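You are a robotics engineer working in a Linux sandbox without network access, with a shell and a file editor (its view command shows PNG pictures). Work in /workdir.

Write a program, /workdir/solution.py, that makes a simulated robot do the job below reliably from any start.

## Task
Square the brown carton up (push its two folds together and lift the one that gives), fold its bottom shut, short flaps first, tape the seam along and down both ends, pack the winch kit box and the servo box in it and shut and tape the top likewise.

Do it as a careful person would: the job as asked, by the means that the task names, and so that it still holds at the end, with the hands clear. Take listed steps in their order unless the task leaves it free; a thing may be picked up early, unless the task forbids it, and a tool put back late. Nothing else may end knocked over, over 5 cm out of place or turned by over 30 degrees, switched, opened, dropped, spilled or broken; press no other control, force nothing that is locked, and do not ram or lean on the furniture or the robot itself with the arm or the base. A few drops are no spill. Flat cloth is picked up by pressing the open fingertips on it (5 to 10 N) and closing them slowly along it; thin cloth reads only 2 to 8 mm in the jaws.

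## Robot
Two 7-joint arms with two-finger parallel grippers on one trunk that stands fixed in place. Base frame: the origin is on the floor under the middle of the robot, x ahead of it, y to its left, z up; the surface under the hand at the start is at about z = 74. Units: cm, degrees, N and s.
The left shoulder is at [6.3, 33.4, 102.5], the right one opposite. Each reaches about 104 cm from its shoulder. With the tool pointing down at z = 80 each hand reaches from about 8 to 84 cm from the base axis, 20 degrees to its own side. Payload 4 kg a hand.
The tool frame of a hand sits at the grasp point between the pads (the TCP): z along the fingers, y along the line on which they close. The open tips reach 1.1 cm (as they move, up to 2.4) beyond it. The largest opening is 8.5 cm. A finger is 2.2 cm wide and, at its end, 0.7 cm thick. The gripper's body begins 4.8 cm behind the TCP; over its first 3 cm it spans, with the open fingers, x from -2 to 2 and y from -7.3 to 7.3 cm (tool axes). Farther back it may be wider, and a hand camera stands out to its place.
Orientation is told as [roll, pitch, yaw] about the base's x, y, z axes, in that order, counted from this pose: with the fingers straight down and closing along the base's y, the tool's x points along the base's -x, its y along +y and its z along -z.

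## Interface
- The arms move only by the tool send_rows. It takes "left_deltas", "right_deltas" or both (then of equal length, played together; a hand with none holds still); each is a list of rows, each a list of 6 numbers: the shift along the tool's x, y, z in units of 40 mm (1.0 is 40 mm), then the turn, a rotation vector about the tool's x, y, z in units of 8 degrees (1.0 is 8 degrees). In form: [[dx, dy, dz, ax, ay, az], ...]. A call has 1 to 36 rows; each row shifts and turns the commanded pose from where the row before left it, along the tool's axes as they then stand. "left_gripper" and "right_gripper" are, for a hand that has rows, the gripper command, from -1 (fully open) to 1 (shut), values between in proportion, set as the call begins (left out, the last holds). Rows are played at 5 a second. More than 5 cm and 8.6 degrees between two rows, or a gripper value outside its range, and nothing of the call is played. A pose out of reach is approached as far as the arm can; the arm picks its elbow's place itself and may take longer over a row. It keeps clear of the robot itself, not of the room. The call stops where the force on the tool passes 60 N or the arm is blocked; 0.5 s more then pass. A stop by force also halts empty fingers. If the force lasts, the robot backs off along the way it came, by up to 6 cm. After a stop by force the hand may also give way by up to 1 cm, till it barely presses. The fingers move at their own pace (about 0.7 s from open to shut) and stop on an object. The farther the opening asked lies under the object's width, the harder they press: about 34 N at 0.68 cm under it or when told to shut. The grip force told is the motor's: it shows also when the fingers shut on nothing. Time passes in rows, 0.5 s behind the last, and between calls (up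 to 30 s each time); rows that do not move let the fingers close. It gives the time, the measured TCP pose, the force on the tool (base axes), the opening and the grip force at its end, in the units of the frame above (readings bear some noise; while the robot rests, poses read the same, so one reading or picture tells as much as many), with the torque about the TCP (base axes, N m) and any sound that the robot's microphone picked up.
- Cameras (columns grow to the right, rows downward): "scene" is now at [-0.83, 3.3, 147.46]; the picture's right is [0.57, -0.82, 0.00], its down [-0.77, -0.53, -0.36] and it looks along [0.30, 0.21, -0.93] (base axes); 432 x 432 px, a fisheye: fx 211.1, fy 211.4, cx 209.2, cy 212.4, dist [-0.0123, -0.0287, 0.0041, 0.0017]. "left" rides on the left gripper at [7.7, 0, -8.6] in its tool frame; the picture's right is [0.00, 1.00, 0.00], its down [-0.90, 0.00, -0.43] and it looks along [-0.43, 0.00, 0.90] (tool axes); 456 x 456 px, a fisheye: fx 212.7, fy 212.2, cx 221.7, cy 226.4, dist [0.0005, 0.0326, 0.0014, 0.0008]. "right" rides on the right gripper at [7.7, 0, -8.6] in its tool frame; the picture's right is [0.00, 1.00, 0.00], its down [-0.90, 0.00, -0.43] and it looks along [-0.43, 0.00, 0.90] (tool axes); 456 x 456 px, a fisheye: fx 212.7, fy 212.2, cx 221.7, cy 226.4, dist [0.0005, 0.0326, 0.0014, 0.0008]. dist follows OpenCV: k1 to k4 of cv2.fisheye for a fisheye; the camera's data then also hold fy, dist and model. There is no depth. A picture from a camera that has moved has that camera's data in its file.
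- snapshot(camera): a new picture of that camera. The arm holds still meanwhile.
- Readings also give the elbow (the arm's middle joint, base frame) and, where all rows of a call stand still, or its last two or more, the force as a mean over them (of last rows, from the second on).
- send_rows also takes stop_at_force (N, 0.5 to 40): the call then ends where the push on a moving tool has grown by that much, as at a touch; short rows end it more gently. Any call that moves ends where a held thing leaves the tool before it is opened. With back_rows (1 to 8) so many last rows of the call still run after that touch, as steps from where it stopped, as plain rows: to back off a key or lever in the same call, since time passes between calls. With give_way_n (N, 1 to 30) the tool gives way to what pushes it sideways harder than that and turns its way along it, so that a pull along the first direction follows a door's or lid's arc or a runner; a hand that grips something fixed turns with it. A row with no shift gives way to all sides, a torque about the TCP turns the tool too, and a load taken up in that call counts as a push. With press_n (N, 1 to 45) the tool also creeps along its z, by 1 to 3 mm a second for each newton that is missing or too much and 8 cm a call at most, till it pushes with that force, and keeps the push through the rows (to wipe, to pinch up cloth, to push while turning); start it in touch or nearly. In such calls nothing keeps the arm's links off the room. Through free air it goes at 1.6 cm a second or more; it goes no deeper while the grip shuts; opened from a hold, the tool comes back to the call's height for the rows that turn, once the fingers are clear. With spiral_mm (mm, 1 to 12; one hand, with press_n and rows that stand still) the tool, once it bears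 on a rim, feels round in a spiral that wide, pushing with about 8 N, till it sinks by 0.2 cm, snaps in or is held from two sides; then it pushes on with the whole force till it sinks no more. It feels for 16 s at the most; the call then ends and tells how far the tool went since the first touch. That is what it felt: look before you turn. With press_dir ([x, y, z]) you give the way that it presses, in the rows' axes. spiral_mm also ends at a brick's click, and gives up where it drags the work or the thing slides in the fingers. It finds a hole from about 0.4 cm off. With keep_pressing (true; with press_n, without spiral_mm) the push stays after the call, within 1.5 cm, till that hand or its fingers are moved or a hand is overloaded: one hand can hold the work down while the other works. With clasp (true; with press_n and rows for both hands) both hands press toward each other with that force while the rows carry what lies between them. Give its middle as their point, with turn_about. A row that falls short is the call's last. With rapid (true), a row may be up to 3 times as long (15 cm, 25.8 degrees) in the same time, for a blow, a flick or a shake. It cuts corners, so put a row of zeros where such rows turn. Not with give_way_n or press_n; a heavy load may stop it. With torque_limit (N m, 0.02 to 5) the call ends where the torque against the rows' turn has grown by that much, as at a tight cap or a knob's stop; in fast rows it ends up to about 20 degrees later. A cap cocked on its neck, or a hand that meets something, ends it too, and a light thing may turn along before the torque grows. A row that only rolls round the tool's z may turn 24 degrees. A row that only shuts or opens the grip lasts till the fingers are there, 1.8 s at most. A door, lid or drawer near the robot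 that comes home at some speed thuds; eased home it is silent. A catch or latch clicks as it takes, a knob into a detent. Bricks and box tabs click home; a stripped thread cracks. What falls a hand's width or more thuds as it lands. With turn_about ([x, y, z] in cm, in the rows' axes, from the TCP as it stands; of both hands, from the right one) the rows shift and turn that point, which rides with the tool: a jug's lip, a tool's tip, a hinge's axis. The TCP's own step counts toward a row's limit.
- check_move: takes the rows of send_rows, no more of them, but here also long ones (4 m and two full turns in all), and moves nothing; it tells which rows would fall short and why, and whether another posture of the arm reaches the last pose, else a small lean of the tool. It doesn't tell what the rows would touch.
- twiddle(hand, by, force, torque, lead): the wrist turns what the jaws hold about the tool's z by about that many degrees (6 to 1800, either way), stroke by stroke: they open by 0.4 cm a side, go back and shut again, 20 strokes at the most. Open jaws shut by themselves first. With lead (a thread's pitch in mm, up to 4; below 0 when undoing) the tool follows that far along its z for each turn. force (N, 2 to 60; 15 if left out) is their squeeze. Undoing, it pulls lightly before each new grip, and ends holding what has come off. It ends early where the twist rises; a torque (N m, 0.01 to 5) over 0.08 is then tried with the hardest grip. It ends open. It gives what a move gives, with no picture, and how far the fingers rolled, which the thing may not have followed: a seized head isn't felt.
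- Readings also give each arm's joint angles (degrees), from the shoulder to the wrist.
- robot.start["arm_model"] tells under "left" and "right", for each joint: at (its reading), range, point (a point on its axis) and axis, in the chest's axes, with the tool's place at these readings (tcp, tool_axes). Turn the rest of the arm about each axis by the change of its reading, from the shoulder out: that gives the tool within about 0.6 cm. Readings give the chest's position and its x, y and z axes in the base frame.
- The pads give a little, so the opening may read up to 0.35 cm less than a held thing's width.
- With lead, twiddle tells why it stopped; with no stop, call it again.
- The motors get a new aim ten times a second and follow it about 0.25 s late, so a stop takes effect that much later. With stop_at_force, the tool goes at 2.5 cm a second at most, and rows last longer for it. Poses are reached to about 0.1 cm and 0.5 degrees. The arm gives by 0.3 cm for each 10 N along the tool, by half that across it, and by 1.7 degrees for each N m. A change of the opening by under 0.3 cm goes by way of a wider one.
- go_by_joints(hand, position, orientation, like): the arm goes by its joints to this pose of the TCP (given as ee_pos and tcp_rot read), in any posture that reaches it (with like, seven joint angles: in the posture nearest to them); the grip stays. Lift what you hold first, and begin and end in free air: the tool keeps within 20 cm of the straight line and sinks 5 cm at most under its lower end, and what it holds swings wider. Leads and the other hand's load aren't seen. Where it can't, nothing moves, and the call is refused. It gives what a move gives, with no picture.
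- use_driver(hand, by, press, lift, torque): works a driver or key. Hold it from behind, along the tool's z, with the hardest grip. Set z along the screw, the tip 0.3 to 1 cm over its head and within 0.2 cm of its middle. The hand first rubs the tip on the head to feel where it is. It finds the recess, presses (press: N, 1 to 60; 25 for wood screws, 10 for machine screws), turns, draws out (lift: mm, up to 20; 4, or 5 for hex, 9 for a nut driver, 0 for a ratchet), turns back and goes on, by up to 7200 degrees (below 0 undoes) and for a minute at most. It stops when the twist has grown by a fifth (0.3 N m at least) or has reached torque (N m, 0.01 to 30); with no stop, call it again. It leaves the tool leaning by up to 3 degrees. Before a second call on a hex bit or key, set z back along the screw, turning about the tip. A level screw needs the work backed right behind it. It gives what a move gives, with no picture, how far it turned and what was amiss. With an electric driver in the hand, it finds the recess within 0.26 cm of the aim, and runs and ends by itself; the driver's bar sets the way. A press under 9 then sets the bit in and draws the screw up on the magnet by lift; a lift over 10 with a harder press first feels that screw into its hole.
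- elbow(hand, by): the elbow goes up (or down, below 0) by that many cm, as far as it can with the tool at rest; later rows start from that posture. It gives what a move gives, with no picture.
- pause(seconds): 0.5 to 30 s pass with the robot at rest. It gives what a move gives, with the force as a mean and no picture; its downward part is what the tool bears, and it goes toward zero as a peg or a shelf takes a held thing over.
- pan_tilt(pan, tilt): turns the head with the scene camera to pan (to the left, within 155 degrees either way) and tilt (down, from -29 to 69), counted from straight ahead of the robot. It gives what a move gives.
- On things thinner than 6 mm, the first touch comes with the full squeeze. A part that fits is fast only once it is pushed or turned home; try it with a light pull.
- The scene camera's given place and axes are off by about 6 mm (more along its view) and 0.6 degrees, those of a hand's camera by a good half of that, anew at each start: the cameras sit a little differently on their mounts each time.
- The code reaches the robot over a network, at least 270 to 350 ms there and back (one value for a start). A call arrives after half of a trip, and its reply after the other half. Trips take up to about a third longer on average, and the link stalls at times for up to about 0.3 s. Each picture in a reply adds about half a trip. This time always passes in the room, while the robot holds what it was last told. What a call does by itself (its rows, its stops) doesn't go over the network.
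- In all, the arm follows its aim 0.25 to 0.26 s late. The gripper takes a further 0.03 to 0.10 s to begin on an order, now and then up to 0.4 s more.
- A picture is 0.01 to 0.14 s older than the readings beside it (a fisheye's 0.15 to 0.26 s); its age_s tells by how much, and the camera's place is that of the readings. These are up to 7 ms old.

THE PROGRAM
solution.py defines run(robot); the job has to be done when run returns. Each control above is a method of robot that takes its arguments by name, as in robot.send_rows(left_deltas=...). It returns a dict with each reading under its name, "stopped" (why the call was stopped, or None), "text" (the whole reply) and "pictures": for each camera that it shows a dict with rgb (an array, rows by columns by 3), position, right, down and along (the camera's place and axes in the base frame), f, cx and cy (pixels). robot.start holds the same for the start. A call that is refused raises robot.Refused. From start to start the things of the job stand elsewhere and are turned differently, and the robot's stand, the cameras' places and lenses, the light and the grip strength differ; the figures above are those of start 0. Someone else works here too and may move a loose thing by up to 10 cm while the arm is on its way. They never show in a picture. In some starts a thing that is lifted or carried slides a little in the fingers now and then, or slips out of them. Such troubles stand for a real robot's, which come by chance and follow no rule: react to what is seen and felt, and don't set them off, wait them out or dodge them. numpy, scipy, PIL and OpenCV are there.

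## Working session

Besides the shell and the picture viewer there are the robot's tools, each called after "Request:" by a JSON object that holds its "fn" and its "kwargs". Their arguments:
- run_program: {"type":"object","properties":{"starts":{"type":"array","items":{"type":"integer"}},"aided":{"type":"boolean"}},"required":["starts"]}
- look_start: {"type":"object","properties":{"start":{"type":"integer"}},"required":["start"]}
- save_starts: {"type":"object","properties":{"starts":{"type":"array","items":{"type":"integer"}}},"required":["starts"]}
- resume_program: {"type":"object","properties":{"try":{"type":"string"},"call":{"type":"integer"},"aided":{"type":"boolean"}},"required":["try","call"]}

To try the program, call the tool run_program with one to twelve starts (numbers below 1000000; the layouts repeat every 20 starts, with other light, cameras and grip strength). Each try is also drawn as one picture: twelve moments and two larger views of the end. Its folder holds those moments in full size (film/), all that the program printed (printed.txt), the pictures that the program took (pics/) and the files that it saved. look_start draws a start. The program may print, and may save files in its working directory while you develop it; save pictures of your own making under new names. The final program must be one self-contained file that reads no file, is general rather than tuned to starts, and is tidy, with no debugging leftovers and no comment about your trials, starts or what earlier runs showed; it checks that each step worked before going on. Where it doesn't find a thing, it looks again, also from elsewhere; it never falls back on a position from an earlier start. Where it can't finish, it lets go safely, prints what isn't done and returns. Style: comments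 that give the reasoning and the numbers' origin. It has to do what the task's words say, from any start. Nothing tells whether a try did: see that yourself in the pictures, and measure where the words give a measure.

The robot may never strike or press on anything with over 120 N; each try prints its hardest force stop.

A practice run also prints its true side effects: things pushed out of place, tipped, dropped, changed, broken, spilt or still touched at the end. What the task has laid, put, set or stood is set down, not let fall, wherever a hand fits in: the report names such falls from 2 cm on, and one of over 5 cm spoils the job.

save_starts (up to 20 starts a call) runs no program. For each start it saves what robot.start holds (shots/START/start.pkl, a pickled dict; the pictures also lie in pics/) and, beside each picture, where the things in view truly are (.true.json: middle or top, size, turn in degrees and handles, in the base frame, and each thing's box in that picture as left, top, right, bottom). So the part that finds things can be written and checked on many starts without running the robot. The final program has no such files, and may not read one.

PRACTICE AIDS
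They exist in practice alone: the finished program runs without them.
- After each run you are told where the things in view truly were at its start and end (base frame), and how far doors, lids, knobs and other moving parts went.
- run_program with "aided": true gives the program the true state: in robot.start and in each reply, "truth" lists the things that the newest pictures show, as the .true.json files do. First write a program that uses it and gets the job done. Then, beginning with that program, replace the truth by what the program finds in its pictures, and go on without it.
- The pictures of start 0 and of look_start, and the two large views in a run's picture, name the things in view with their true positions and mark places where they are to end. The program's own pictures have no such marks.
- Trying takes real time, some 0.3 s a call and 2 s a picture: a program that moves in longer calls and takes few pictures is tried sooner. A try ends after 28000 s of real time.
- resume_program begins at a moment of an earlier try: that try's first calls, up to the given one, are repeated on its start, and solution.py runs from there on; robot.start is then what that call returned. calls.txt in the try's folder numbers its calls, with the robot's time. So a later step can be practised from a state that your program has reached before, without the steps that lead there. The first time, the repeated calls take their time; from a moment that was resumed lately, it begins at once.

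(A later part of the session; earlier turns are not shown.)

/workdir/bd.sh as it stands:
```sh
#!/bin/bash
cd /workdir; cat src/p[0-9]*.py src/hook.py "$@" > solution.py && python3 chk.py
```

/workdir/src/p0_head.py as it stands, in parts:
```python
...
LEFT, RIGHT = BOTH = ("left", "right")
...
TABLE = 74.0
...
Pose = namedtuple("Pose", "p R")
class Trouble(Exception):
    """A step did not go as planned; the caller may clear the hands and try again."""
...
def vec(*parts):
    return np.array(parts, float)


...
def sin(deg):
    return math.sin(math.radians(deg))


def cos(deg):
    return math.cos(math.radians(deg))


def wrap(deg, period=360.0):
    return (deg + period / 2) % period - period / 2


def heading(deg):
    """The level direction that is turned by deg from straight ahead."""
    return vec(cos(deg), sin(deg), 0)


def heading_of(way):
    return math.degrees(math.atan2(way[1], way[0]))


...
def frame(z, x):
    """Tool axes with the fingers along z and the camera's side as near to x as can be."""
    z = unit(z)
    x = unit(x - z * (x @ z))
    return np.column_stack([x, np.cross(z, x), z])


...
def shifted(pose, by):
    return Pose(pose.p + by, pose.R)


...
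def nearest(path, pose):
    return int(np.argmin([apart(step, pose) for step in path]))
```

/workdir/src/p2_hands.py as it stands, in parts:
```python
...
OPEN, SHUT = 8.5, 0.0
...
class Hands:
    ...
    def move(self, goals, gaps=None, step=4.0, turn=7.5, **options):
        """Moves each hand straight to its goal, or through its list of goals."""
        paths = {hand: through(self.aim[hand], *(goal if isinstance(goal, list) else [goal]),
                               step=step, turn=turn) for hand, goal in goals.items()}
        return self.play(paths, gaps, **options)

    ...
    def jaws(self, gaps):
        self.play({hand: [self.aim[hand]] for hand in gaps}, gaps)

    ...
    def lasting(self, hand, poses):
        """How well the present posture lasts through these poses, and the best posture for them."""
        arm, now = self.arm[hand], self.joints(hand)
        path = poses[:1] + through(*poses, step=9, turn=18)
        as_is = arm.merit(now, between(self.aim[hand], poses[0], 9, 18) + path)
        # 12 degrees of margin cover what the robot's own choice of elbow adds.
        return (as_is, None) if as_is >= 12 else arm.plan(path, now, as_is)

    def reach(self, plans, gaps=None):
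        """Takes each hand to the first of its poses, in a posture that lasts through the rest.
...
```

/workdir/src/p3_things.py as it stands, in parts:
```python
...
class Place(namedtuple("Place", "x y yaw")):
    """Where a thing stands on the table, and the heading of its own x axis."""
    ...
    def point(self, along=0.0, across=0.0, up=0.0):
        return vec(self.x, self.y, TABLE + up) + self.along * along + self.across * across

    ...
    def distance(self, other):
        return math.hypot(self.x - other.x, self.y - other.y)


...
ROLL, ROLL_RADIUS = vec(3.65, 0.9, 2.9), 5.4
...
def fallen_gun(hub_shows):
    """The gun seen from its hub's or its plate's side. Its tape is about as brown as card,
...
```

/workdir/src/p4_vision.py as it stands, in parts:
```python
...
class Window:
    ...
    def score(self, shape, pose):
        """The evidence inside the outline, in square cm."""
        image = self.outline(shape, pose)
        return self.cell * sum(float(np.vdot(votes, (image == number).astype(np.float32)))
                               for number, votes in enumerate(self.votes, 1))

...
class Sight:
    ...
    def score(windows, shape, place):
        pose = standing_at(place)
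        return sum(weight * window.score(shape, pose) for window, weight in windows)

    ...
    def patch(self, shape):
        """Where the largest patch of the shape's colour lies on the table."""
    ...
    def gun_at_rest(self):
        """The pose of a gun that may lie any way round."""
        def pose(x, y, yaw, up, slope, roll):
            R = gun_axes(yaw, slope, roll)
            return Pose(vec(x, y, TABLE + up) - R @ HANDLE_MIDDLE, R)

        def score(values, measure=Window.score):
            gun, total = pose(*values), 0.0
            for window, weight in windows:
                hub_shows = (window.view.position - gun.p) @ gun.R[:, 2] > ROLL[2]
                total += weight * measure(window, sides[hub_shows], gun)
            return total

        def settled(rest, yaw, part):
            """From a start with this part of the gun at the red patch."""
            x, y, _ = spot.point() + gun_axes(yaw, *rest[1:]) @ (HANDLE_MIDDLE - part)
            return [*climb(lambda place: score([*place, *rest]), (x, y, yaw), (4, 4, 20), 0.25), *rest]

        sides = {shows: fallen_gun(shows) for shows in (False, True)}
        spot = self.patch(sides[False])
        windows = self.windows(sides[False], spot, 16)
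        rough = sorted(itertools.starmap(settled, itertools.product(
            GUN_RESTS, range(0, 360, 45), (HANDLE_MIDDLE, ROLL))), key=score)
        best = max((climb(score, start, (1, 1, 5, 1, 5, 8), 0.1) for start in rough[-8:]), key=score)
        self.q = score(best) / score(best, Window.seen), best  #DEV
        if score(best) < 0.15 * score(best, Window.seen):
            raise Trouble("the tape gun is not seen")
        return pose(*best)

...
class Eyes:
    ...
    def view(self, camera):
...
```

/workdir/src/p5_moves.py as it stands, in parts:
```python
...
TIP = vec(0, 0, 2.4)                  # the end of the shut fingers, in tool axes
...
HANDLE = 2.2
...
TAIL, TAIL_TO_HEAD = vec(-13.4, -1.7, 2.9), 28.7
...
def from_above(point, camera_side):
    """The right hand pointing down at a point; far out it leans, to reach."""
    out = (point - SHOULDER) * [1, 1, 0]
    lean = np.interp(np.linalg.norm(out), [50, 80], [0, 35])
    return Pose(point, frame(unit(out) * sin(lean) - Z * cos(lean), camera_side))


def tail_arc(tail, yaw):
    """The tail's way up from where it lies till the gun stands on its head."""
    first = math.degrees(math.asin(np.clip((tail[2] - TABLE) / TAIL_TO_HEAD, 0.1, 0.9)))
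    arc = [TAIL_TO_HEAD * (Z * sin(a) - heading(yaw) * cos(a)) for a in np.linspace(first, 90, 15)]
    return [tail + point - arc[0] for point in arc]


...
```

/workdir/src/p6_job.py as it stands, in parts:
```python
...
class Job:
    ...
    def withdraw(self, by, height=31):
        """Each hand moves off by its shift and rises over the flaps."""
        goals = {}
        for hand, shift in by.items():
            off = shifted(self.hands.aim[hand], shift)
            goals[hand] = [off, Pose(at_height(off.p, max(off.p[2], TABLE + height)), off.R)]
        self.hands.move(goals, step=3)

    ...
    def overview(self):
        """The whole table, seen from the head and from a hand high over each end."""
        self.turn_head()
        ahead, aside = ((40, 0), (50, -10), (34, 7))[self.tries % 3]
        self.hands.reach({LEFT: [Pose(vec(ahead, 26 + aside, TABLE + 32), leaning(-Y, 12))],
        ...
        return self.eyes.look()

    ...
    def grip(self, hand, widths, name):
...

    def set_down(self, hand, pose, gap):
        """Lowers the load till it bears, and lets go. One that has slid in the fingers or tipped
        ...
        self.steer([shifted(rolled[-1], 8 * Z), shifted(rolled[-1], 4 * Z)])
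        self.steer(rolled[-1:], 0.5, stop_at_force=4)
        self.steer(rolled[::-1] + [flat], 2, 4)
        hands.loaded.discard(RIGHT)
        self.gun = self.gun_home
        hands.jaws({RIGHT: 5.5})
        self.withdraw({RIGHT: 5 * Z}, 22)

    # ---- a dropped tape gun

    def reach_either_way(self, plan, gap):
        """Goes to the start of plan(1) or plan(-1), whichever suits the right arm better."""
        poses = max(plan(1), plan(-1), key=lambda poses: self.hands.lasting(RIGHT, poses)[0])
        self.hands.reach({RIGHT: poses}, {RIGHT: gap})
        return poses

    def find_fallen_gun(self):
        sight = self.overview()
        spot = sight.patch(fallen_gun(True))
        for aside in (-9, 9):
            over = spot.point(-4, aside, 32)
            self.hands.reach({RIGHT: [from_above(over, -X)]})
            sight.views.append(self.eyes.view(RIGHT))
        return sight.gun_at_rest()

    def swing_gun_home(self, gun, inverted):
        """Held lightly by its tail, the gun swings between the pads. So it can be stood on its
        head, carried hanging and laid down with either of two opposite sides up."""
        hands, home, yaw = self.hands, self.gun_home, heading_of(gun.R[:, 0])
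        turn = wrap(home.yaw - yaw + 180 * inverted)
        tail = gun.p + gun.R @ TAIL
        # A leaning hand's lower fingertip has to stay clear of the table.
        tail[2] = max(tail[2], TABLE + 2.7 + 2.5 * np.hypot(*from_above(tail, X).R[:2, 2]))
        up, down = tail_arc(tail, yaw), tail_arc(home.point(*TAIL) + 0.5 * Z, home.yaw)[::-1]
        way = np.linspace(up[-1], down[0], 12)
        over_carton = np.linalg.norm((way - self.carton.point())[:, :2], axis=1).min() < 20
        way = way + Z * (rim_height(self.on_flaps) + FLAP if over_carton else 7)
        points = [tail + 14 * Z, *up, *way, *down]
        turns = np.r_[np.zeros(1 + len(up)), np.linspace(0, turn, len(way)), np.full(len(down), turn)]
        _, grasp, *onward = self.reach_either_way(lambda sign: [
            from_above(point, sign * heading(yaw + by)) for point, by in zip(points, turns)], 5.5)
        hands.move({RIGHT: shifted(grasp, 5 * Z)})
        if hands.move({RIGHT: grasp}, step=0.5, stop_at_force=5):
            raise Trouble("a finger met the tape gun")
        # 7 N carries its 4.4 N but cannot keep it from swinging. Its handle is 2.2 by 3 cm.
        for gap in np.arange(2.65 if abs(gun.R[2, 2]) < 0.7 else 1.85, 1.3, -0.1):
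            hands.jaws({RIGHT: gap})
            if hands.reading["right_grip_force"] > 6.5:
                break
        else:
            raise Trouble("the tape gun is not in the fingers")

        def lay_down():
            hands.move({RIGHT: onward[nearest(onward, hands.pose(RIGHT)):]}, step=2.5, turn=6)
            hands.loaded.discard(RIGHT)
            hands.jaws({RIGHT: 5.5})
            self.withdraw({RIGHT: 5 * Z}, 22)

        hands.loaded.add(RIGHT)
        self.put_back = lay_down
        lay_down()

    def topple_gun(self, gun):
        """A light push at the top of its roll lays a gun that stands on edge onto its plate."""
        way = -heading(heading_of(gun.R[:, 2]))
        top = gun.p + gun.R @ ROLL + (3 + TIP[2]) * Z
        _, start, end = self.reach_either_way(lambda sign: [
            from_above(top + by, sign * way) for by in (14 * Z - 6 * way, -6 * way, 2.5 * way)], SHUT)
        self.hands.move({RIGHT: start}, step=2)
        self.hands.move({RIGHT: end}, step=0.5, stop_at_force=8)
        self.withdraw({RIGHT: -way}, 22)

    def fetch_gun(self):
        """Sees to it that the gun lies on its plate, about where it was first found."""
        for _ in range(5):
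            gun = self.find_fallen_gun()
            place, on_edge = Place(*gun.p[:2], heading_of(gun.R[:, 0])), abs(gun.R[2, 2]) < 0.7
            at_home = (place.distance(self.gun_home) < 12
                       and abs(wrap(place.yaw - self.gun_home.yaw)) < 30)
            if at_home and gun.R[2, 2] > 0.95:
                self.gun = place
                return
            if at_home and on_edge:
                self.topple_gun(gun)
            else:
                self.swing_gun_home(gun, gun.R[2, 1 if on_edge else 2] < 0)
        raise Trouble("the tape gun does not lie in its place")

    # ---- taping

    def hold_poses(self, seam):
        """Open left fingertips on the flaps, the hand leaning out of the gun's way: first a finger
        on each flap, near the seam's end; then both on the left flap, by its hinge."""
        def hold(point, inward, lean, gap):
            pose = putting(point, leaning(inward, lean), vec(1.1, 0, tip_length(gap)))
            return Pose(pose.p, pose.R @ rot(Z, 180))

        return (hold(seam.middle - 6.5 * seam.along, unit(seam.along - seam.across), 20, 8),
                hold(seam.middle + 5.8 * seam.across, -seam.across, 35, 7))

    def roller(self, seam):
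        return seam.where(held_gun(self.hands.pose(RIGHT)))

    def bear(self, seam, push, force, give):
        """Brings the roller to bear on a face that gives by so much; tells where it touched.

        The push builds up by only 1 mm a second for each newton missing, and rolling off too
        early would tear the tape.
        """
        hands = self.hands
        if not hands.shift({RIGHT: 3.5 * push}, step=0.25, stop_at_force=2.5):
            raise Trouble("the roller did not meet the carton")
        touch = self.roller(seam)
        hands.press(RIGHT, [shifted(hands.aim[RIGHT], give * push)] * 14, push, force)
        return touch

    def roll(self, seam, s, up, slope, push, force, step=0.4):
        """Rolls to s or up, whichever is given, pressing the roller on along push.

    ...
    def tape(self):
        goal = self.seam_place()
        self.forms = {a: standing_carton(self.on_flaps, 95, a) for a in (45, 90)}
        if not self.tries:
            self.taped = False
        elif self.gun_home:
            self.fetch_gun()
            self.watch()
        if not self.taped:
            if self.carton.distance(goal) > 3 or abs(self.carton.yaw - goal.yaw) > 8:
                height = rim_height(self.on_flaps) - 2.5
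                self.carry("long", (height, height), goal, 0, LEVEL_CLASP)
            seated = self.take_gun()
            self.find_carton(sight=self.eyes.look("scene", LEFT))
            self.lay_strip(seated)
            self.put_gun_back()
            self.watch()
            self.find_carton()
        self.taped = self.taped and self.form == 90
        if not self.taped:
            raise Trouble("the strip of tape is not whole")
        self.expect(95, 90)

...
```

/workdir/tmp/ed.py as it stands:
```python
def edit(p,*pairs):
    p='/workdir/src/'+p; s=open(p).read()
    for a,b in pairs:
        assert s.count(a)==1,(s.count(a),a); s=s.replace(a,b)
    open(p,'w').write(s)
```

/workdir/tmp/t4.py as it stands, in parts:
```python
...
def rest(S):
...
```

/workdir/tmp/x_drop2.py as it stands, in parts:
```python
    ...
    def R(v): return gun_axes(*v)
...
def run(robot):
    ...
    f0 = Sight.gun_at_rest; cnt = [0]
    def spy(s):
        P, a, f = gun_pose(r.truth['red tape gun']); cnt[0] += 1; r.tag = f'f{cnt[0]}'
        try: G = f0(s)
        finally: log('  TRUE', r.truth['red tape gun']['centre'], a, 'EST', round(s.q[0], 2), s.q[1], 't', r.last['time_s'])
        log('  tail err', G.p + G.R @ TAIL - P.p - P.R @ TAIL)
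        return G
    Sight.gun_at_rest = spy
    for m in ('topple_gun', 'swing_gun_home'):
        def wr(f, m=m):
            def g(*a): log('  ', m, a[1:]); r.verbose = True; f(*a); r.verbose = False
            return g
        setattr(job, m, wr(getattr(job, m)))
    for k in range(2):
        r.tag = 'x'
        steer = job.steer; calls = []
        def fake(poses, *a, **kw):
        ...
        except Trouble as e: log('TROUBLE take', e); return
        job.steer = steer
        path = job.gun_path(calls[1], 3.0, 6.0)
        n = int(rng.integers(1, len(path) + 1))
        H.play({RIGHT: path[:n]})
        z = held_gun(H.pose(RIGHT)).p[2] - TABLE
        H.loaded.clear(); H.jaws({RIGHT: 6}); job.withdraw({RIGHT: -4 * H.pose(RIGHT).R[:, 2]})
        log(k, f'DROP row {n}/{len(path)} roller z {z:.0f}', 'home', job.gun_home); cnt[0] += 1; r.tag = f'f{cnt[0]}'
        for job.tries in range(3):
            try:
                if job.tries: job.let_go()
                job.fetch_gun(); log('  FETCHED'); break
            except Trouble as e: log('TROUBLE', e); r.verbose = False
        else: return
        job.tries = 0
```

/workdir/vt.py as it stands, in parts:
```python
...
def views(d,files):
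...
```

```bash
cd /workdir; for s in 0 12 34 17; do echo "## $s"; grep -v "look\|pan_" runs/067_start$s/log.txt | cut -c1-190; done
```

```text
## 0
0 DROP row 9/12 roller z 21 home Place(x=np.float64(54.28287470972298), y=np.float64(-36.14827886760723), yaw=np.float64(-14.343785381029155))
  TRUE [68.6, -31.1, 77.1] [126.17  -2.5    3.12] EST 0.48 [ 75.3  -37.43 125.76   2.6   -2.22   1.07] t 79.2
  tail err [-0.   -0.09  0.  ]
   swing_gun_home (np.False_,)
TROUBLE the right hand cannot reach [ 78. -41.  92.]
  TRUE [68.6, -31.1, 77.1] [126.17  -2.5    3.12] EST 0.48 [ 75.31 -37.14 126.73   2.03  -4.64   1.33] t 144.8
  tail err [ 0.06  0.25 -0.75]
   swing_gun_home (np.False_,)
TROUBLE the right hand cannot reach [ 78. -41.  92.]
  TRUE [68.6, -31.1, 77.1] [126.17  -2.5    3.12] EST 0.47 [ 75.11 -37.49 125.32   2.73  -2.09   1.9 ] t 214.4
  tail err [-0.22 -0.18  0.15]
   swing_gun_home (np.False_,)
TROUBLE the right hand cannot reach [ 78. -41.  92.]
## 12
0 DROP row 6/12 roller z 15 home Place(x=np.float64(48.319755245061536), y=np.float64(-48.50458180983963), yaw=np.float64(374.6631431221321))
  TRUE [61.8, -50.3, 79.0] [139.86 -19.98 269.97] EST 0.36 [ 68.44 -56.   140.07   3.39 -21.45 -93.76] t 81.0
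  tail err [-0.29  0.16 -0.24]
   swing_gun_home (np.True_,)
  #32 105s send19  R[71.6,-58.5,91.6] F[0.2,-0.6,-0.9] g5.57 q[-15,44,12,70,-13,44,-11] 
  #33 107s send3  R[71.7,-58.7,82.8] F[0.1,-0.1,-0.5] g5.57 q[-16,51,10,74,-15,33,-10] 
  #34 110s send11 stop_at_force=5 R[71.4,-58.6,77.6] F[0.3,0.0,0.5] g5.57 q[-17,55,8,77,-15,26,-8] 
  #35 111s send1  R[71.4,-58.6,77.6] F[-0.9,0.8,1.5] g3.67 q[-17,55,8,77,-15,26,-8] 
  #36 113s send36  R[71.0,-58.2,81.0] F[-1.5,0.1,-0.7] g3.6 q[-16,51,10,77,-15,30,-9] !! stopped in row 4 (right hand): the held thing left the tool; the commanded pose is now the measured o
  #37 121s send36  R[57.2,-43.5,109.5] F[0.0,0.3,-0.5] g2.64 q[-8,28,8,60,-4,90,4] 
  #38 129s send36  R[35.7,-53.5,77.5] F[-0.1,0.5,-0.7] g2.64 q[-33,34,2,122,-4,24,53] 
  #39 130s send1  R[35.7,-53.5,77.6] F[0.3,-1.1,-1.3] g5.58 q[-33,34,2,122,-4,24,53] 
  #40 133s send7  R[35.9,-53.2,95.7] F[0.3,-0.5,1.3] g5.58 q[-32,13,4,109,-1,58,50] 
  TRUE [57.1, -55.0, 79.1] [112.85 -21.2  265.68] EST 0.41 [ 60.   -63.23 112.55   4.02 -22.15 -95.72] t 144.7
  tail err [-0.5   0.14  0.52]
   swing_gun_home (np.True_,)
  #49 168s send15  R[61.4,-66.9,91.6] F[-0.3,0.3,-0.3] g5.58 q[-26,40,10,75,-9,48,-32] 
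  #50 170s send3  R[61.4,-66.9,82.4] F[-0.4,-0.5,0.1] g5.58 q[-27,47,8,80,-10,36,-29] 
  #51 173s send10 stop_at_force=5 R[61.6,-67.0,77.5] F[0.4,0.1,-0.1] g5.58 q[-28,52,7,81,-11,31,-28] 
  #52 175s send1  R[61.7,-67.0,77.6] F[0.1,0.4,3.1] g3.43 q[-27,52,8,81,-11,31,-29] 
  #53 183s send36  R[53.6,-42.1,109.7] F[-0.5,-0.7,-3.9] g3.4 q[-7,23,7,68,-3,89,-36] 
  #54 191s send36  R[43.2,-51.8,94.0] F[2.3,1.1,7.7] g3.4 q[-29,22,-4,100,3,59,39] 
  #55 194s send12  R[35.9,-53.6,78.0] F[1.1,0.1,8.9] g3.4 q[-35,34,-1,122,4,25,45] 
  #56 197s send1  R[35.9,-53.7,78.2] F[1.1,0.4,0.3] g5.55 q[-34,34,0,121,4,26,44] !! heard: thud
  #57 199s send7  R[35.0,-53.6,95.2] F[-0.3,0.4,-0.1] g5.55 q[-39,13,-4,110,1,57,49] !! heard: thud
  TRUE [57.1, -55.0, 79.1] [112.85 -21.2  265.68] EST 0.13 [ 83.97  79.76 161.14   3.5   -0.4  183.48] t 210.9
TROUBLE the tape gun is not seen
  TRUE [57.1, -55.0, 79.1] [112.85 -21.2  265.68] EST 0.16 [119.2   45.56 233.42  13.12  24.1  -90.69] t 247.5
  tail err [ 59.52 115.91  13.09]
   swing_gun_home (np.True_,)
TROUBLE the right hand cannot reach [122.  49. 103.]
  TRUE [57.1, -55.0, 79.1] [112.85 -21.2  265.68] EST 0.15 [ 96.08  87.28 234.82  12.85  23.12 -89.12] t 291.2
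  tail err [ 36.34 157.72  12.75]
   swing_gun_home (np.True_,)
TROUBLE the right hand cannot reach [ 98.  91. 103.]
## 34
0 DROP row 11/12 roller z 24 home Place(x=np.float64(47.00887977141561), y=np.float64(-45.15913199195592), yaw=np.float64(10.605656264687019))
  TRUE [62.2, -42.3, 78.9] [162.76 -20.69 -90.04] EST 0.33 [ 70.63 -45.01 163.14   3.58 -21.22 -91.98] t 83.0
  tail err [-0.19 -0.01  0.23]
   swing_gun_home (np.True_,)
  #33 107s send22  R[74.5,-46.2,91.6] F[0.0,-1.3,-0.4] g5.47 q[-2,44,17,71,-18,45,6] 
  #34 109s send3  R[74.4,-46.0,82.8] F[0.4,0.8,0.9] g5.47 q[-3,50,15,76,-20,33,8] 
  #35 112s send11 stop_at_force=5 R[74.7,-46.3,77.7] F[0.5,-0.2,-0.3] g5.47 q[-5,55,12,76,-21,28,9] 
  #36 114s send1  R[74.7,-46.3,77.7] F[0.3,0.3,-0.1] g3.47 q[-5,55,12,76,-21,28,9] 
  #37 122s send36  R[54.1,-40.7,109.7] F[0.5,0.0,-4.8] g3.41 q[3,24,21,67,-9,90,12] 
  #38 130s send36  R[34.4,-49.3,79.0] F[-1.2,-0.2,3.3] g3.41 q[-21,30,13,128,-16,24,57] 
  #39 131s send1  R[34.3,-49.4,77.6] F[2.3,-1.1,5.0] g3.41 q[-23,32,11,129,-17,20,58] 
  #40 133s send1  R[34.3,-49.4,77.6] F[0.2,-0.4,-0.5] g5.48 q[-23,32,10,129,-17,20,58] !! heard: thud, thud
  #41 136s send7  R[34.4,-49.2,95.9] F[1.2,0.8,-1.1] g5.48 q[-13,8,19,115,-3,57,44] 
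  TRUE [62.2, -42.3, 78.9] [162.76 -20.69 -90.04] EST 0.17 [ 63.95  55.38 153.5   11.77 -52.58 -24.92] t 147.4
  tail err [ -8.41 100.39   6.52]
   swing_gun_home (np.True_,)
TROUBLE the right hand cannot reach [66. 54. 96.]
  TRUE [62.2, -42.3, 78.9] [162.76 -20.69 -90.04] EST 0.18 [100.56  50.84 273.57   2.36  -0.23  21.83] t 185.1
  tail err [ 25.54 101.42   0.59]
   swing_gun_home (np.False_,)
TROUBLE the right hand cannot reach [100.  55.  92.]
  TRUE [62.2, -42.3, 78.9] [162.76 -20.69 -90.04] EST 0.13 [  95.64 -134.12  110.01    0.72    5.71   93.93] t 226.2
TROUBLE the tape gun is not seen
## 17
0 DROP row 7/12 roller z 17 home Place(x=np.float64(53.94630964899865), y=np.float64(-43.30502046223803), yaw=np.float64(4.623200322923937))
  TRUE [65.5, -45.0, 79.1] [149.18 -18.22 270.03] EST 0.34 [ 73.11 -49.55 149.87   4.17 -18.98 -91.99] t 75.2
  tail err [-0.17  0.16  0.21]
   swing_gun_home (np.True_,)
  #32 99s send20  R[76.6,-51.6,91.7] F[-0.9,0.9,-0.1] g5.46 q[-4,47,22,68,-24,43,-2] 
  #33 101s send3  R[76.8,-51.6,82.9] F[-0.3,-0.2,1.0] g5.46 q[-6,53,18,72,-27,32,2] 
  #34 104s send11 stop_at_force=5 R[76.7,-51.7,77.9] F[-0.1,0.1,0.8] g5.46 q[-7,57,16,74,-30,26,5] 
  #35 105s send1  R[76.6,-51.7,78.0] F[-0.5,0.5,3.0] g3.6 q[-6,57,17,74,-30,26,5] 
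  #36 111s send36  R[56.4,-39.9,102.2] F[-0.7,-0.4,-3.3] g3.56 q[8,29,28,75,-13,78,-12] !! stopped in row 26 (right hand): the held thing left the tool; the commanded pose is now the measure
  #37 119s send36  R[49.3,-45.5,94.6] F[2.6,-1.0,2.5] g3.56 q[-2,25,20,95,-10,62,30] 
  #38 122s send13  R[41.3,-46.2,78.7] F[-0.7,1.2,23.7] g3.02 q[-11,33,14,121,-18,27,43] 
  #39 125s send1  R[41.3,-46.2,78.9] F[-0.3,0.1,-0.5] g5.55 q[-11,33,14,121,-18,26,43] !! heard: thud, thud
  #40 127s send7  R[41.4,-46.4,94.6] F[0.5,0.0,-1.1] g5.55 q[-4,16,21,108,-7,57,33] 
  TRUE [65.5, -45.0, 79.1] [149.18 -18.22 270.03] EST 0.15 [ 73.51  67.5  468.13   2.81 -13.05 205.72] t 139.8
  tail err [ -2.04 115.22  -0.71]
   swing_gun_home (np.True_,)
TROUBLE the right hand cannot reach [75. 63. 92.]
  TRUE [65.5, -45.0, 79.1] [149.18 -18.22 270.03] EST 0.16 [  6.9   65.27 232.16   2.54  -5.7   90.37] t 175.7
  tail err [-67.3  120.52  -0.42]
   swing_gun_home (np.False_,)
TROUBLE the right hand cannot reach [10. 69. 92.]
  TRUE [65.5, -45.0, 79.1] [149.18 -18.22 270.03] EST 0.11 [ 102.97 -131.99  129.57    4.89  -22.45  -89.24] t 215.5
TROUBLE the tape gun is not seen
```

View /workdir/runs/067_start34/film.png

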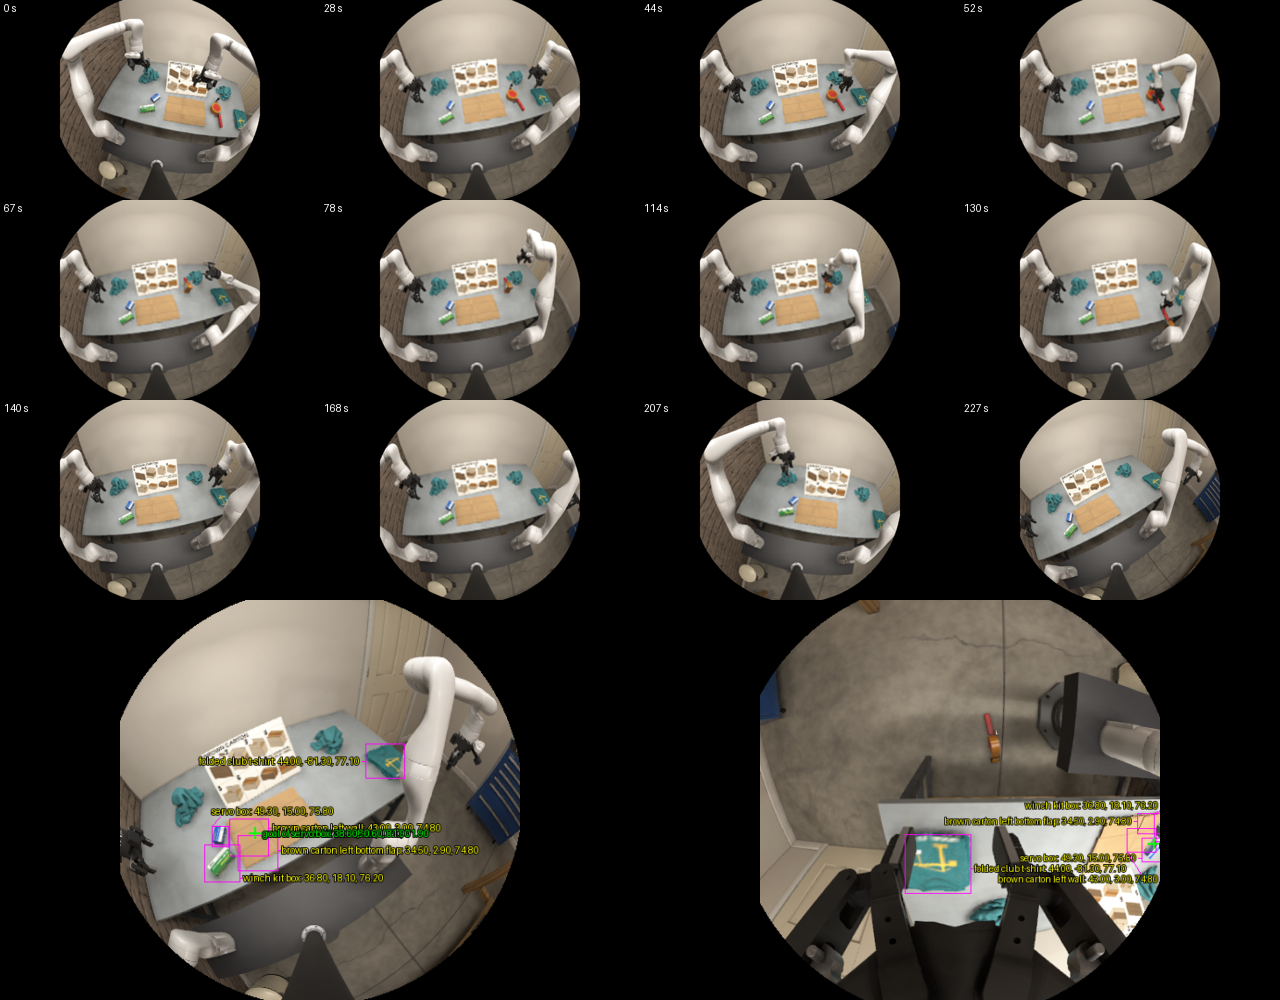

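```bash
cd /workdir && python3 - <<'E'
import sys,re; sys.path.insert(0,'tmp')
from ed import edit
s=open('src/p6_job.py').read()
a=s.index("    # ---- a dropped tape gun"); b=s.index("    # ---- taping")
s=s[:a]+'''    # ---- a dropped tape gun

    def find_fallen_gun(self):
        sight = self.overview()
        spot = sight.patch(fallen_gun(True))
        for aside in (-9, 9):
            self.hands.reach({RIGHT: [from_above(spot.point(-4, aside, 32), -X)]})
            sight.views.append(self.eyes.view(RIGHT))
        return sight.gun_at_rest()

    def come_down(self, plans, gap):
        """Lowers the right hand to the start of the plan that suits its arm best; gives the rest."""
        hands = self.hands
        above, first, *rest = max(([shifted(plan[0], 14 * Z)] + plan for plan in plans),
                                  key=lambda poses: hands.lasting(RIGHT, poses)[0])
        hands.reach({RIGHT: [above, first, *rest]}, {RIGHT: gap})
        hands.move({RIGHT: shifted(first, 6 * Z)})
        if hands.move({RIGHT: first}, step=0.5, stop_at_force=5):
            raise Trouble("a finger met the tape gun")
        return rest

    def take_home(self, path, gap):
        """Carries the gun along the path and sets it down at its end."""
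        def finish():
            hands.move({RIGHT: path[nearest(path, hands.pose(RIGHT)):-1] or path[-2]}, step=2.5, turn=6)
            self.set_down(RIGHT, path[-1], gap)
            self.withdraw({RIGHT: 8 * Z}, 22)

        hands, self.put_back = self.hands, finish
        hands.loaded.add(RIGHT)
        finish()

    def swing_gun_home(self, gun):
        """A flat gun, held lightly by its tail, swings between the pads. So it can be stood on
        its head, carried hanging and laid down with its plate below."""
        hands, home, yaw = self.hands, self.gun_home, heading_of(gun.R[:, 0])
        turn = wrap(home.yaw - yaw + (180 if gun.R[2, 2] < 0 else 0))
        tail = gun.p + gun.R @ TAIL
        # A leaning hand's lower fingertip has to stay clear of the table.
        tail[2] = max(tail[2], TABLE + 2.7 + 2.5 * np.hypot(*from_above(tail, X).R[:2, 2]))
        up, down = tail_arc(tail, yaw), tail_arc(home.point(*TAIL) + 0.5 * Z, home.yaw)[::-1]

        def plan(sign):
            # Leaning, the pads' friction tips the gun's head to the side where it is to lie.
            laying = frame(home.along * sin(30) - Z * cos(30), sign * heading(yaw + turn))
            return ([from_above(point, sign * heading(yaw)) for point in up + [up[-1] + 6 * Z]]
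                    + [Pose(point, laying) for point in [down[0] + 6 * Z] + down[:-3] + down[-1:]])

        path = self.come_down(map(plan, (1, -1)), 5.5)
        # 7 N carries its 4.4 N but cannot keep it from swinging.
        for gap in np.arange(HANDLE - 0.35, 1.3, -0.1):
            hands.jaws({RIGHT: gap})
            if hands.reading["right_grip_force"] > 6.5:
                break
        if abs(hands.gap(RIGHT) - HANDLE) > 0.5:
            raise Trouble("the tape gun is not in the fingers")
        self.take_home(path, 5.5)

    def carry_gun_home(self, gun):
        """A gun on edge balances across its 5.5 cm roll. It is turned well away from the carton
        and set down where toppling it will lay it in its place."""
        home, yaw = self.gun_home, heading_of(gun.R[:, 0])
        start = gun.p + gun.R @ ROLL + 2.5 * Z
        end = home.point(*ROLL[:2], ROLL_RADIUS + 2.5) - math.copysign(7, gun.R[2, 1]) * home.across
        spot = vec(end[0], min(end[1], self.bench.y - 32), end[2] + 10)
        turn = wrap(home.yaw - yaw)

        def plan(turn):
            # The camera is over the handle, for the roller stands higher than the roll.
            return [Pose(point, frame(-Z, -heading(yaw + turn * part))) for point, part in (
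                (start, 0), (start + 10 * Z, 0), *((spot, part / 4) for part in range(5)),
                (end + 10 * Z, 1), (end, 1))]

        path = self.come_down(map(plan, (turn, turn - math.copysign(360, turn))), OPEN)
        self.grip(RIGHT, (4.4, 6.2), "tape gun")
        self.take_home(path, OPEN)

    def topple_gun(self, gun):
        """A light push at the top of its roll lays a gun on edge onto its plate."""
        way = -heading(heading_of(gun.R[:, 2]))
        top = gun.p + gun.R @ ROLL + (3 + TIP[2]) * Z
        path = self.come_down(([from_above(top + by * way, sign * way) for by in (-6, 2.5)]
                               for sign in (1, -1)), SHUT)
        self.hands.move({RIGHT: path}, step=0.5, stop_at_force=8)
        self.withdraw({RIGHT: -way}, 22)

    def fetch_gun(self):
        """Sees to it that the gun lies on its plate, about where it was first found."""
        for _ in range(5):
            gun = self.find_fallen_gun()
            place, on_edge = Place(*gun.p[:2], heading_of(gun.R[:, 0])), abs(gun.R[2, 2]) < 0.7
            at_home = (place.distance(self.gun_home) < 12
                       and abs(wrap(place.yaw - self.gun_home.yaw)) < 30)
            if on_edge:
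                (self.topple_gun if at_home else self.carry_gun_home)(gun)
            elif at_home and gun.R[2, 2] > 0.95:
                self.gun = place
                return
            else:
                self.swing_gun_home(gun)
        raise Trouble("the tape gun does not lie in its place")

'''+s[b:]
open('src/p6_job.py','w').write(s)
edit('p6_job.py',("        elif self.gun_home:\n","        elif self.gun_home and (self.on_flaps or not self.taped):\n"))
edit('p4_vision.py',("score(best) < 0.15 *","score(best) < 0.21 *"))
E
sed -i "s/('topple_gun', 'swing_gun_home')/('topple_gun', 'swing_gun_home', 'carry_gun_home')/; s/for job.tries in range(3)/for job.tries in range(2)/" tmp/x_drop2.py; ./bd.sh tmp/x_drop2.py
```

```text
checked
```

Request:
{"fn": "run_program", "kwargs": {"starts": [0,12,34,17], "aided": true}}

```text
start 0: the program ran to its end; ended at 223 s after 66 calls; force stops 0; side effects: tape gun is still touched; picture: runs/068_start0/film.png
truly, at the start (base frame, cm): brown carton middle [58.1, 0.0, 74.2], turned -113.0 degrees; winch kit box middle [68.1, 20.4, 76.2], turned -49.0 degrees; brown carton inside top [54.0, 1.8, 81.8], turned -113.0 degrees; servo box middle [49.6, 26.9, 75.8], turned -49.0 degrees; brown carton back bottom flap middle [44.1, -10.3, 75.1], turned to 0.0 degrees (shut 90.0, open 0.0); brown carton back wall middle [52.3, -13.8, 75.1], turned to 178.0 degrees (shut 90.0, open 0.0); brown carton front bottom flap middle [49.9, 3.5, 74.2], turned to 0.0 degrees (shut 90.0, open 0.0); brown carton back top flap middle [60.4, -17.2, 75.1], turned to 0.0 degrees (shut 90.0, open 0.0); brown carton left bottom flap middle [51.7, 6.6, 74.8], turned to 0.0 degrees (shut 90.0, open 0.0); brown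 carton left wall middle [59.5, 3.3, 74.8], turned to 2.0 degrees (shut 90.0, open 0.0); brown carton front top flap middle [66.3, -3.4, 74.2], turned to 0.0 degrees (shut 90.0, open 0.0); brown carton left top flap middle [67.3, 0.0, 74.8], turned to 0.0 degrees (shut 90.0, open 0.0); teal club t-shirt middle [85.1, 33.1, 77.8]; red tape gun middle [54.3, -36.1, 76.9], turned -14.0 degrees
truly, at the end (base frame, cm): winch kit box middle [68.1, 20.4, 76.2], turned -49.0 degrees; brown carton inside top [54.0, 1.8, 81.8], turned -113.0 degrees; servo box middle [49.6, 26.9, 75.8], turned -49.0 degrees; red tape gun middle [56.9, -36.8, 80.3], turned -14.0 degrees; brown carton right wall middle [50.9, -17.0, 74.4], turned to 2.0 degrees (shut 90.0, open 0.0); brown carton right bottom flap middle [43.1, -13.7, 74.4], turned to -0.0 degrees (shut 90.0, open 0.0); brown carton right top flap middle [58.7, -20.3, 74.4], turned to -0.0 degrees (shut 90.0, open 0.0); brown carton back wall middle [52.3, -13.8, 75.1], turned to 178.0 degrees (shut 90.0, open 0.0); brown carton back bottom flap middle [44.1, -10.3, 75.1], turned to 0.0 degrees (shut 90.0, open 0.0); brown carton back top flap middle [60.4, -17.2, 75.1], turned to 0.0 degrees (shut 90.0, open 0.0); brown carton front bottom flap middle [49.9, 3.5, 74.2], turned to 0.0 degrees (shut 90.0, open 0.0); brown carton front top flap middle [66.3, -3.4, 74.2], turned to 0.0 degrees (shut 90.0, open 0.0); brown carton left bottom flap middle [51.7, 6.6, 74.8], turned to 0.0 degrees (shut 90.0, open 0.0); brown carton left wall middle [59.5, 3.3, 74.8], turned to 2.0 degrees (shut 90.0, open 0.0); folded club t-shirt middle [54.8, -75.8, 75.0], turned -91.0 degrees; folded club t-shirt middle [54.0, -76.3, 77.1],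 turned -89.0 degrees
truly, parts that move: brown carton back bottom flap turns from 90 (shut) to 0 (open) degrees: 0 at the start, 0 to 0 on the way, 0 at the end; brown carton back wall turns from 90 (shut) to 0 (open) degrees: 178 at the start, 178 to 178 on the way, 178 at the end; brown carton front bottom flap turns from 90 (shut) to 0 (open) degrees: 0 at the start, 0 to 0 on the way, 0 at the end; brown carton back top flap turns from 90 (shut) to 0 (open) degrees: 0 at the start, 0 to 0 on the way, 0 at the end; brown carton left bottom flap turns from 90 (shut) to 0 (open) degrees: 0 at the start, 0 to 0 on the way, 0 at the end; brown carton left wall turns from 90 (shut) to 0 (open) degrees: 2 at the start, 2 to 2 on the way, 2 at the end; brown carton front top flap turns from 90 (shut) to 0 (open) degrees: 0 at the start, 0 to 0 on the way, 0 at the end; brown carton left top flap turns from 90 (shut) to 0 (open) degrees: 0 at the start, 0 to 0 on the way, 0 at the end

start 12: the program ran to its end; ended at 361 s after 102 calls; force stops 0; side effects: tape gun is still touched; picture: runs/068_start12/film.png
truly, at the start (base frame, cm): brown carton middle [45.1, -6.7, 74.2], turned -95.0 degrees; winch kit box middle [37.9, 28.0, 76.2], turned 30.0 degrees; brown carton inside top [40.6, -6.3, 81.8], turned -95.0 degrees; servo box middle [63.9, 11.1, 75.8], turned 85.0 degrees; brown carton back top flap middle [52.7, -22.4, 75.1], turned to 0.0 degrees (shut 90.0, open 0.0); brown carton back wall middle [43.8, -21.6, 75.1], turned to 178.0 degrees (shut 90.0, open 0.0); brown carton front top flap middle [53.9, -7.4, 74.2], turned to 0.0 degrees (shut 90.0, open 0.0); brown carton left top flap middle [53.8, -3.9, 74.8], turned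 to 0.0 degrees (shut 90.0, open 0.0); brown carton back bottom flap middle [35.0, -20.9, 75.1], turned to 0.0 degrees (shut 90.0, open 0.0); brown carton left wall middle [45.4, -3.2, 74.8], turned to 2.0 degrees (shut 90.0, open 0.0); brown carton front bottom flap middle [36.2, -6.0, 74.2], turned to 0.0 degrees (shut 90.0, open 0.0); brown carton left bottom flap middle [36.9, -2.5, 74.8], turned to 0.0 degrees (shut 90.0, open 0.0); carton leaflet middle [82.1, -16.5, 87.3], turned -84.0 degrees; red tape gun middle [48.0, -48.9, 76.9], turned 14.0 degrees; teal club t-shirt middle [80.1, 28.1, 77.8]
truly, at the end (base frame, cm): brown carton middle [44.7, -6.1, 74.2], turned -92.0 degrees; winch kit box middle [37.9, 28.0, 76.2], turned 30.0 degrees; brown carton inside top [40.2, -6.0, 81.8], turned -92.0 degrees; servo box middle [63.9, 11.1, 75.8], turned 85.0 degrees; red tape gun middle [45.9, -50.8, 79.0], turned -16.0 degrees; brown carton right top flap middle [52.5, -24.9, 74.4], turned to -0.0 degrees (shut 90.0, open 0.0); brown carton right wall middle [44.0, -24.6, 74.4], turned to 2.0 degrees (shut 90.0, open 0.0); folded club t-shirt middle [49.8, -80.8, 75.0], turned -91.0 degrees; folded club t-shirt middle [49.0, -81.3, 77.1], turned -89.0 degrees; brown carton back top flap middle [53.0, -21.4, 75.1], turned to 0.1 degrees (shut 90.0, open 0.0); brown carton right bottom flap middle [35.6, -24.3, 74.4], turned to -0.0 degrees (shut 90.0, open 0.0); brown carton back wall middle [44.2, -21.1, 75.1], turned to 178.0 degrees (shut 90.0, open 0.0); teal club t-shirt middle [81.3, -60.9, 77.3]; brown carton back bottom flap middle [35.3, -20.8, 75.1], turned to 0.0 degrees (shut 90.0, open 0.0); brown carton left top flap middle [53.3, -2.9, 74.8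], turned to 0.0 degrees (shut 90.0, open 0.0); brown carton left wall middle [44.8, -2.6, 74.8], turned to 2.0 degrees (shut 90.0, open 0.0)
truly, parts that move: brown carton back top flap turns from 90 (shut) to 0 (open) degrees: 0 at the start, 0 to 0.1 on the way, 0.1 at the end; brown carton back wall turns from 90 (shut) to 0 (open) degrees: 178 at the start, 178 to 178 on the way, 178 at the end; brown carton front top flap turns from 90 (shut) to 0 (open) degrees: 0 at the start, 0 to 0 on the way, 0 at the end; brown carton left top flap turns from 90 (shut) to 0 (open) degrees: 0 at the start, 0 to 0 on the way, 0 at the end; brown carton back bottom flap turns from 90 (shut) to 0 (open) degrees: 0 at the start, 0 to 0 on the way, 0 at the end; brown carton left wall turns from 90 (shut) to 0 (open) degrees: 2 at the start, 2 to 2 on the way, 2 at the end; brown carton front bottom flap turns from 90 (shut) to 0 (open) degrees: 0 at the start, 0 to 0 on the way, 0 at the end; brown carton left bottom flap turns from 90 (shut) to 0 (open) degrees: 0 at the start, 0 to 0 on the way, 0 at the end

start 34: the program ran to its end; ended at 57 s after 18 calls; force stops 0; side effects: tape gun was pushed out of place; picture: runs/068_start34/film.png
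truly, at the start (base frame, cm): brown carton middle [43.9, -7.2, 74.2], turned -89.0 degrees; winch kit box middle [36.8, 18.1, 76.2], turned 114.0 degrees; brown carton inside top [39.4, -7.2, 81.8], turned -89.0 degrees; servo box middle [49.4, 14.4, 75.8], turned -34.0 degrees; brown carton back wall middle [44.1, -22.2, 75.1], turned to 178.0 degrees (shut 90.0, open 0.0); brown carton back bottom flap middle [35.2, -22.3, 75.1], turned to 0.0 degrees (shut 90.0, open 0.0); brown carton back top flap middle [53.0, -22.0, 75.1], turned to 0.0 degrees (shut 90.0, open 0.0); brown carton left wall middle [43.8, -3.7, 74.8], turned to 2.0 degrees (shut 90.0, open 0.0); brown carton front bottom flap middle [35.0, -7.3, 74.2], turned to 0.0 degrees (shut 90.0, open 0.0); brown carton left bottom flap middle [35.4, -3.8, 74.8], turned to 0.0 degrees (shut 90.0, open 0.0); brown carton front top flap middle [52.8, -7.0, 74.2], turned to 0.0 degrees (shut 90.0, open 0.0); brown carton left top flap middle [52.3, -3.5, 74.8], turned to 0.0 degrees (shut 90.0, open 0.0); carton leaflet middle [70.9, -12.9, 87.3], turned -84.0 degrees; teal club t-shirt middle [75.1, 28.1, 77.8]; red tape gun middle [46.9, -45.5, 76.9], turned 10.0 degrees
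truly, at the end (base frame, cm): brown carton middle [42.7, -5.3, 74.3], turned -83.0 degrees; winch kit box middle [36.8, 18.1, 76.2], turned 114.0 degrees; brown carton inside top [38.3, -5.9, 82.0], turned -83.0 degrees; servo box middle [49.4, 14.4, 75.8], turned -34.0 degrees; red tape gun middle [55.7, -34.2, 76.9], turned -53.0 degrees; brown carton right wall middle [44.9, -23.7, 74.4], turned to 2.0 degrees (shut 90.0, open 0.0); brown carton right bottom flap middle [36.4, -24.6, 74.4], turned to 0.3 degrees (shut 90.0, open 0.0); brown carton back wall middle [44.5, -20.2, 75.0], turned to 178.0 degrees (shut 90.0, open 0.0); brown carton back top flap middle [53.3, -19.1, 75.1], turned to -0.1 degrees (shut 90.0, open 0.0); brown carton back bottom flap middle [35.6, -21.2, 75.0], turned to 0.1 degrees (shut 90.0, open 0.0); carton leaflet middle [71.2, -12.8, 87.3], turned -83.0 degrees; brown carton front top flap middle [51.5, -4.2, 74.3], turned to 0.2 degrees (shut 90.0, open 0.0); brown carton front bottom flap middle [33.9, -6.3, 74.3], turned to 0.3 degrees (shut 90.0, open 0.0); teal club t-shirt middle [75.4, -60.7, 77.5]; brown carton left wall middle [42.3, -1.8, 75.0], turned to 2.0 degrees (shut 90.0, open 0.0); brown carton left top flap middle [50.7, -0.8, 75.0], turned to -0.0 degrees (shut 90.0, open 0.0)
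truly, parts that move: brown carton back wall turns from 90 (shut) to 0 (open) degrees: 178 at the start, 178 to 178 on the way, 178 at the end; brown carton back bottom flap turns from 90 (shut) to 0 (open) degrees: 0 at the start, 0 to 0.1 on the way, 0.1 at the end; brown carton back top flap turns from 90 (shut) to 0 (open) degrees: 0 at the start, -0.1 to 0 on the way, -0.1 at the end; brown carton left wall turns from 90 (shut) to 0 (open) degrees: 2 at the start, 2 to 2 on the way, 2 at the end; brown carton front bottom flap turns from 90 (shut) to 0 (open) degrees: 0 at the start, 0 to 0.3 on the way, 0.3 at the end; brown carton left bottom flap turns from 90 (shut) to 0 (open) degrees: 0 at the start, 0 to 0.1 on the way, 0.1 at the end; brown carton front top flap turns from 90 (shut) to 0 (open) degrees: 0 at the start, 0 to 0.2 on the way, 0.2 at the end; brown carton left top flap turns from 90 (shut) to 0 (open) degrees: 0 at the start, 0 to 0 on the way, -0 at the end

start 17: the program ran to its end; ended at 138 s after 45 calls; force stops 0; side effects: none; picture: runs/068_start17/film.png
truly, at the start (base frame, cm): brown carton middle [47.3, -1.3, 74.2], turned -87.0 degrees; winch kit box middle [42.7, 25.1, 76.2], turned -82.0 degrees; brown carton inside top [42.8, -1.6, 81.8], turned -87.0 degrees; servo box middle [55.1, 17.3, 75.8], turned 2.0 degrees; brown carton back wall middle [48.2, -16.3, 75.1], turned to 178.0 degrees (shut 90.0, open 0.0); brown carton back bottom flap middle [39.3, -16.8, 75.1], turned to 0.0 degrees (shut 90.0, open 0.0); brown carton back top flap middle [57.1, -15.7, 75.1], turned to 0.0 degrees (shut 90.0, open 0.0); brown carton front bottom flap middle [38.4, -1.9, 74.2], turned to 0.0 degrees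 (shut 90.0, open 0.0); brown carton left wall middle [47.1, 2.2, 74.8], turned to 2.0 degrees (shut 90.0, open 0.0); brown carton left bottom flap middle [38.6, 1.7, 74.8], turned to 0.0 degrees (shut 90.0, open 0.0); brown carton front top flap middle [56.1, -0.8, 74.2], turned to 0.0 degrees (shut 90.0, open 0.0); brown carton left top flap middle [55.5, 2.7, 74.8], turned to 0.0 degrees (shut 90.0, open 0.0); carton leaflet middle [77.7, -10.1, 87.3], turned -99.0 degrees; teal club t-shirt middle [80.1, 33.1, 77.8]; red tape gun middle [53.7, -43.4, 76.9], turned 4.0 degrees
truly, at the end (base frame, cm): brown carton middle [47.3, -1.3, 74.2], turned -87.0 degrees; winch kit box middle [42.7, 25.1, 76.2], turned -82.0 degrees; brown carton inside top [42.8, -1.6, 81.8], turned -87.0 degrees; servo box middle [55.1, 17.3, 75.8], turned 2.0 degrees; red tape gun middle [68.5, -37.4, 76.7], turned -179.0 degrees; carton leaflet middle [78.2, -9.7, 87.3], turned -98.0 degrees; brown carton left wall middle [47.1, 2.2, 74.8], turned to 2.0 degrees (shut 90.0, open 0.0); brown carton left top flap middle [55.5, 2.7, 74.8], turned to 0.0 degrees (shut 90.0, open 0.0); brown carton left bottom flap middle [38.6, 1.7, 74.8], turned to 0.0 degrees (shut 90.0, open 0.0); brown carton front top flap middle [56.1, -0.8, 74.2], turned to 0.0 degrees (shut 90.0, open 0.0); brown carton right top flap middle [56.9, -19.3, 74.4], turned to -0.0 degrees (shut 90.0, open 0.0); brown carton back top flap middle [57.1, -15.7, 75.1], turned to 0.0 degrees (shut 90.0, open 0.0); brown carton front bottom flap middle [38.4, -1.9, 74.2], turned to 0.0 degrees (shut 90.0, open 0.0); teal club t-shirt middle [80.4, -55.7, 77.5]; brown carton back wall middle [48.2, -16.3, 75.1], turned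 to 178.0 degrees (shut 90.0, open 0.0); teal club t-shirt middle [80.1, 33.1, 77.8]
truly, parts that move: brown carton back wall turns from 90 (shut) to 0 (open) degrees: 178 at the start, 178 to 178 on the way, 178 at the end; brown carton back bottom flap turns from 90 (shut) to 0 (open) degrees: 0 at the start, 0 to 0 on the way, 0 at the end; brown carton back top flap turns from 90 (shut) to 0 (open) degrees: 0 at the start, 0 to 0 on the way, 0 at the end; brown carton front bottom flap turns from 90 (shut) to 0 (open) degrees: 0 at the start, 0 to 0 on the way, 0 at the end; brown carton left wall turns from 90 (shut) to 0 (open) degrees: 2 at the start, 2 to 2 on the way, 2 at the end; brown carton left bottom flap turns from 90 (shut) to 0 (open) degrees: 0 at the start, 0 to 0 on the way, 0 at the end; brown carton front top flap turns from 90 (shut) to 0 (open) degrees: 0 at the start, 0 to 0 on the way, 0 at the end; brown carton left top flap turns from 90 (shut) to 0 (open) degrees: 0 at the start, 0 to 0 on the way, 0 at the end
```

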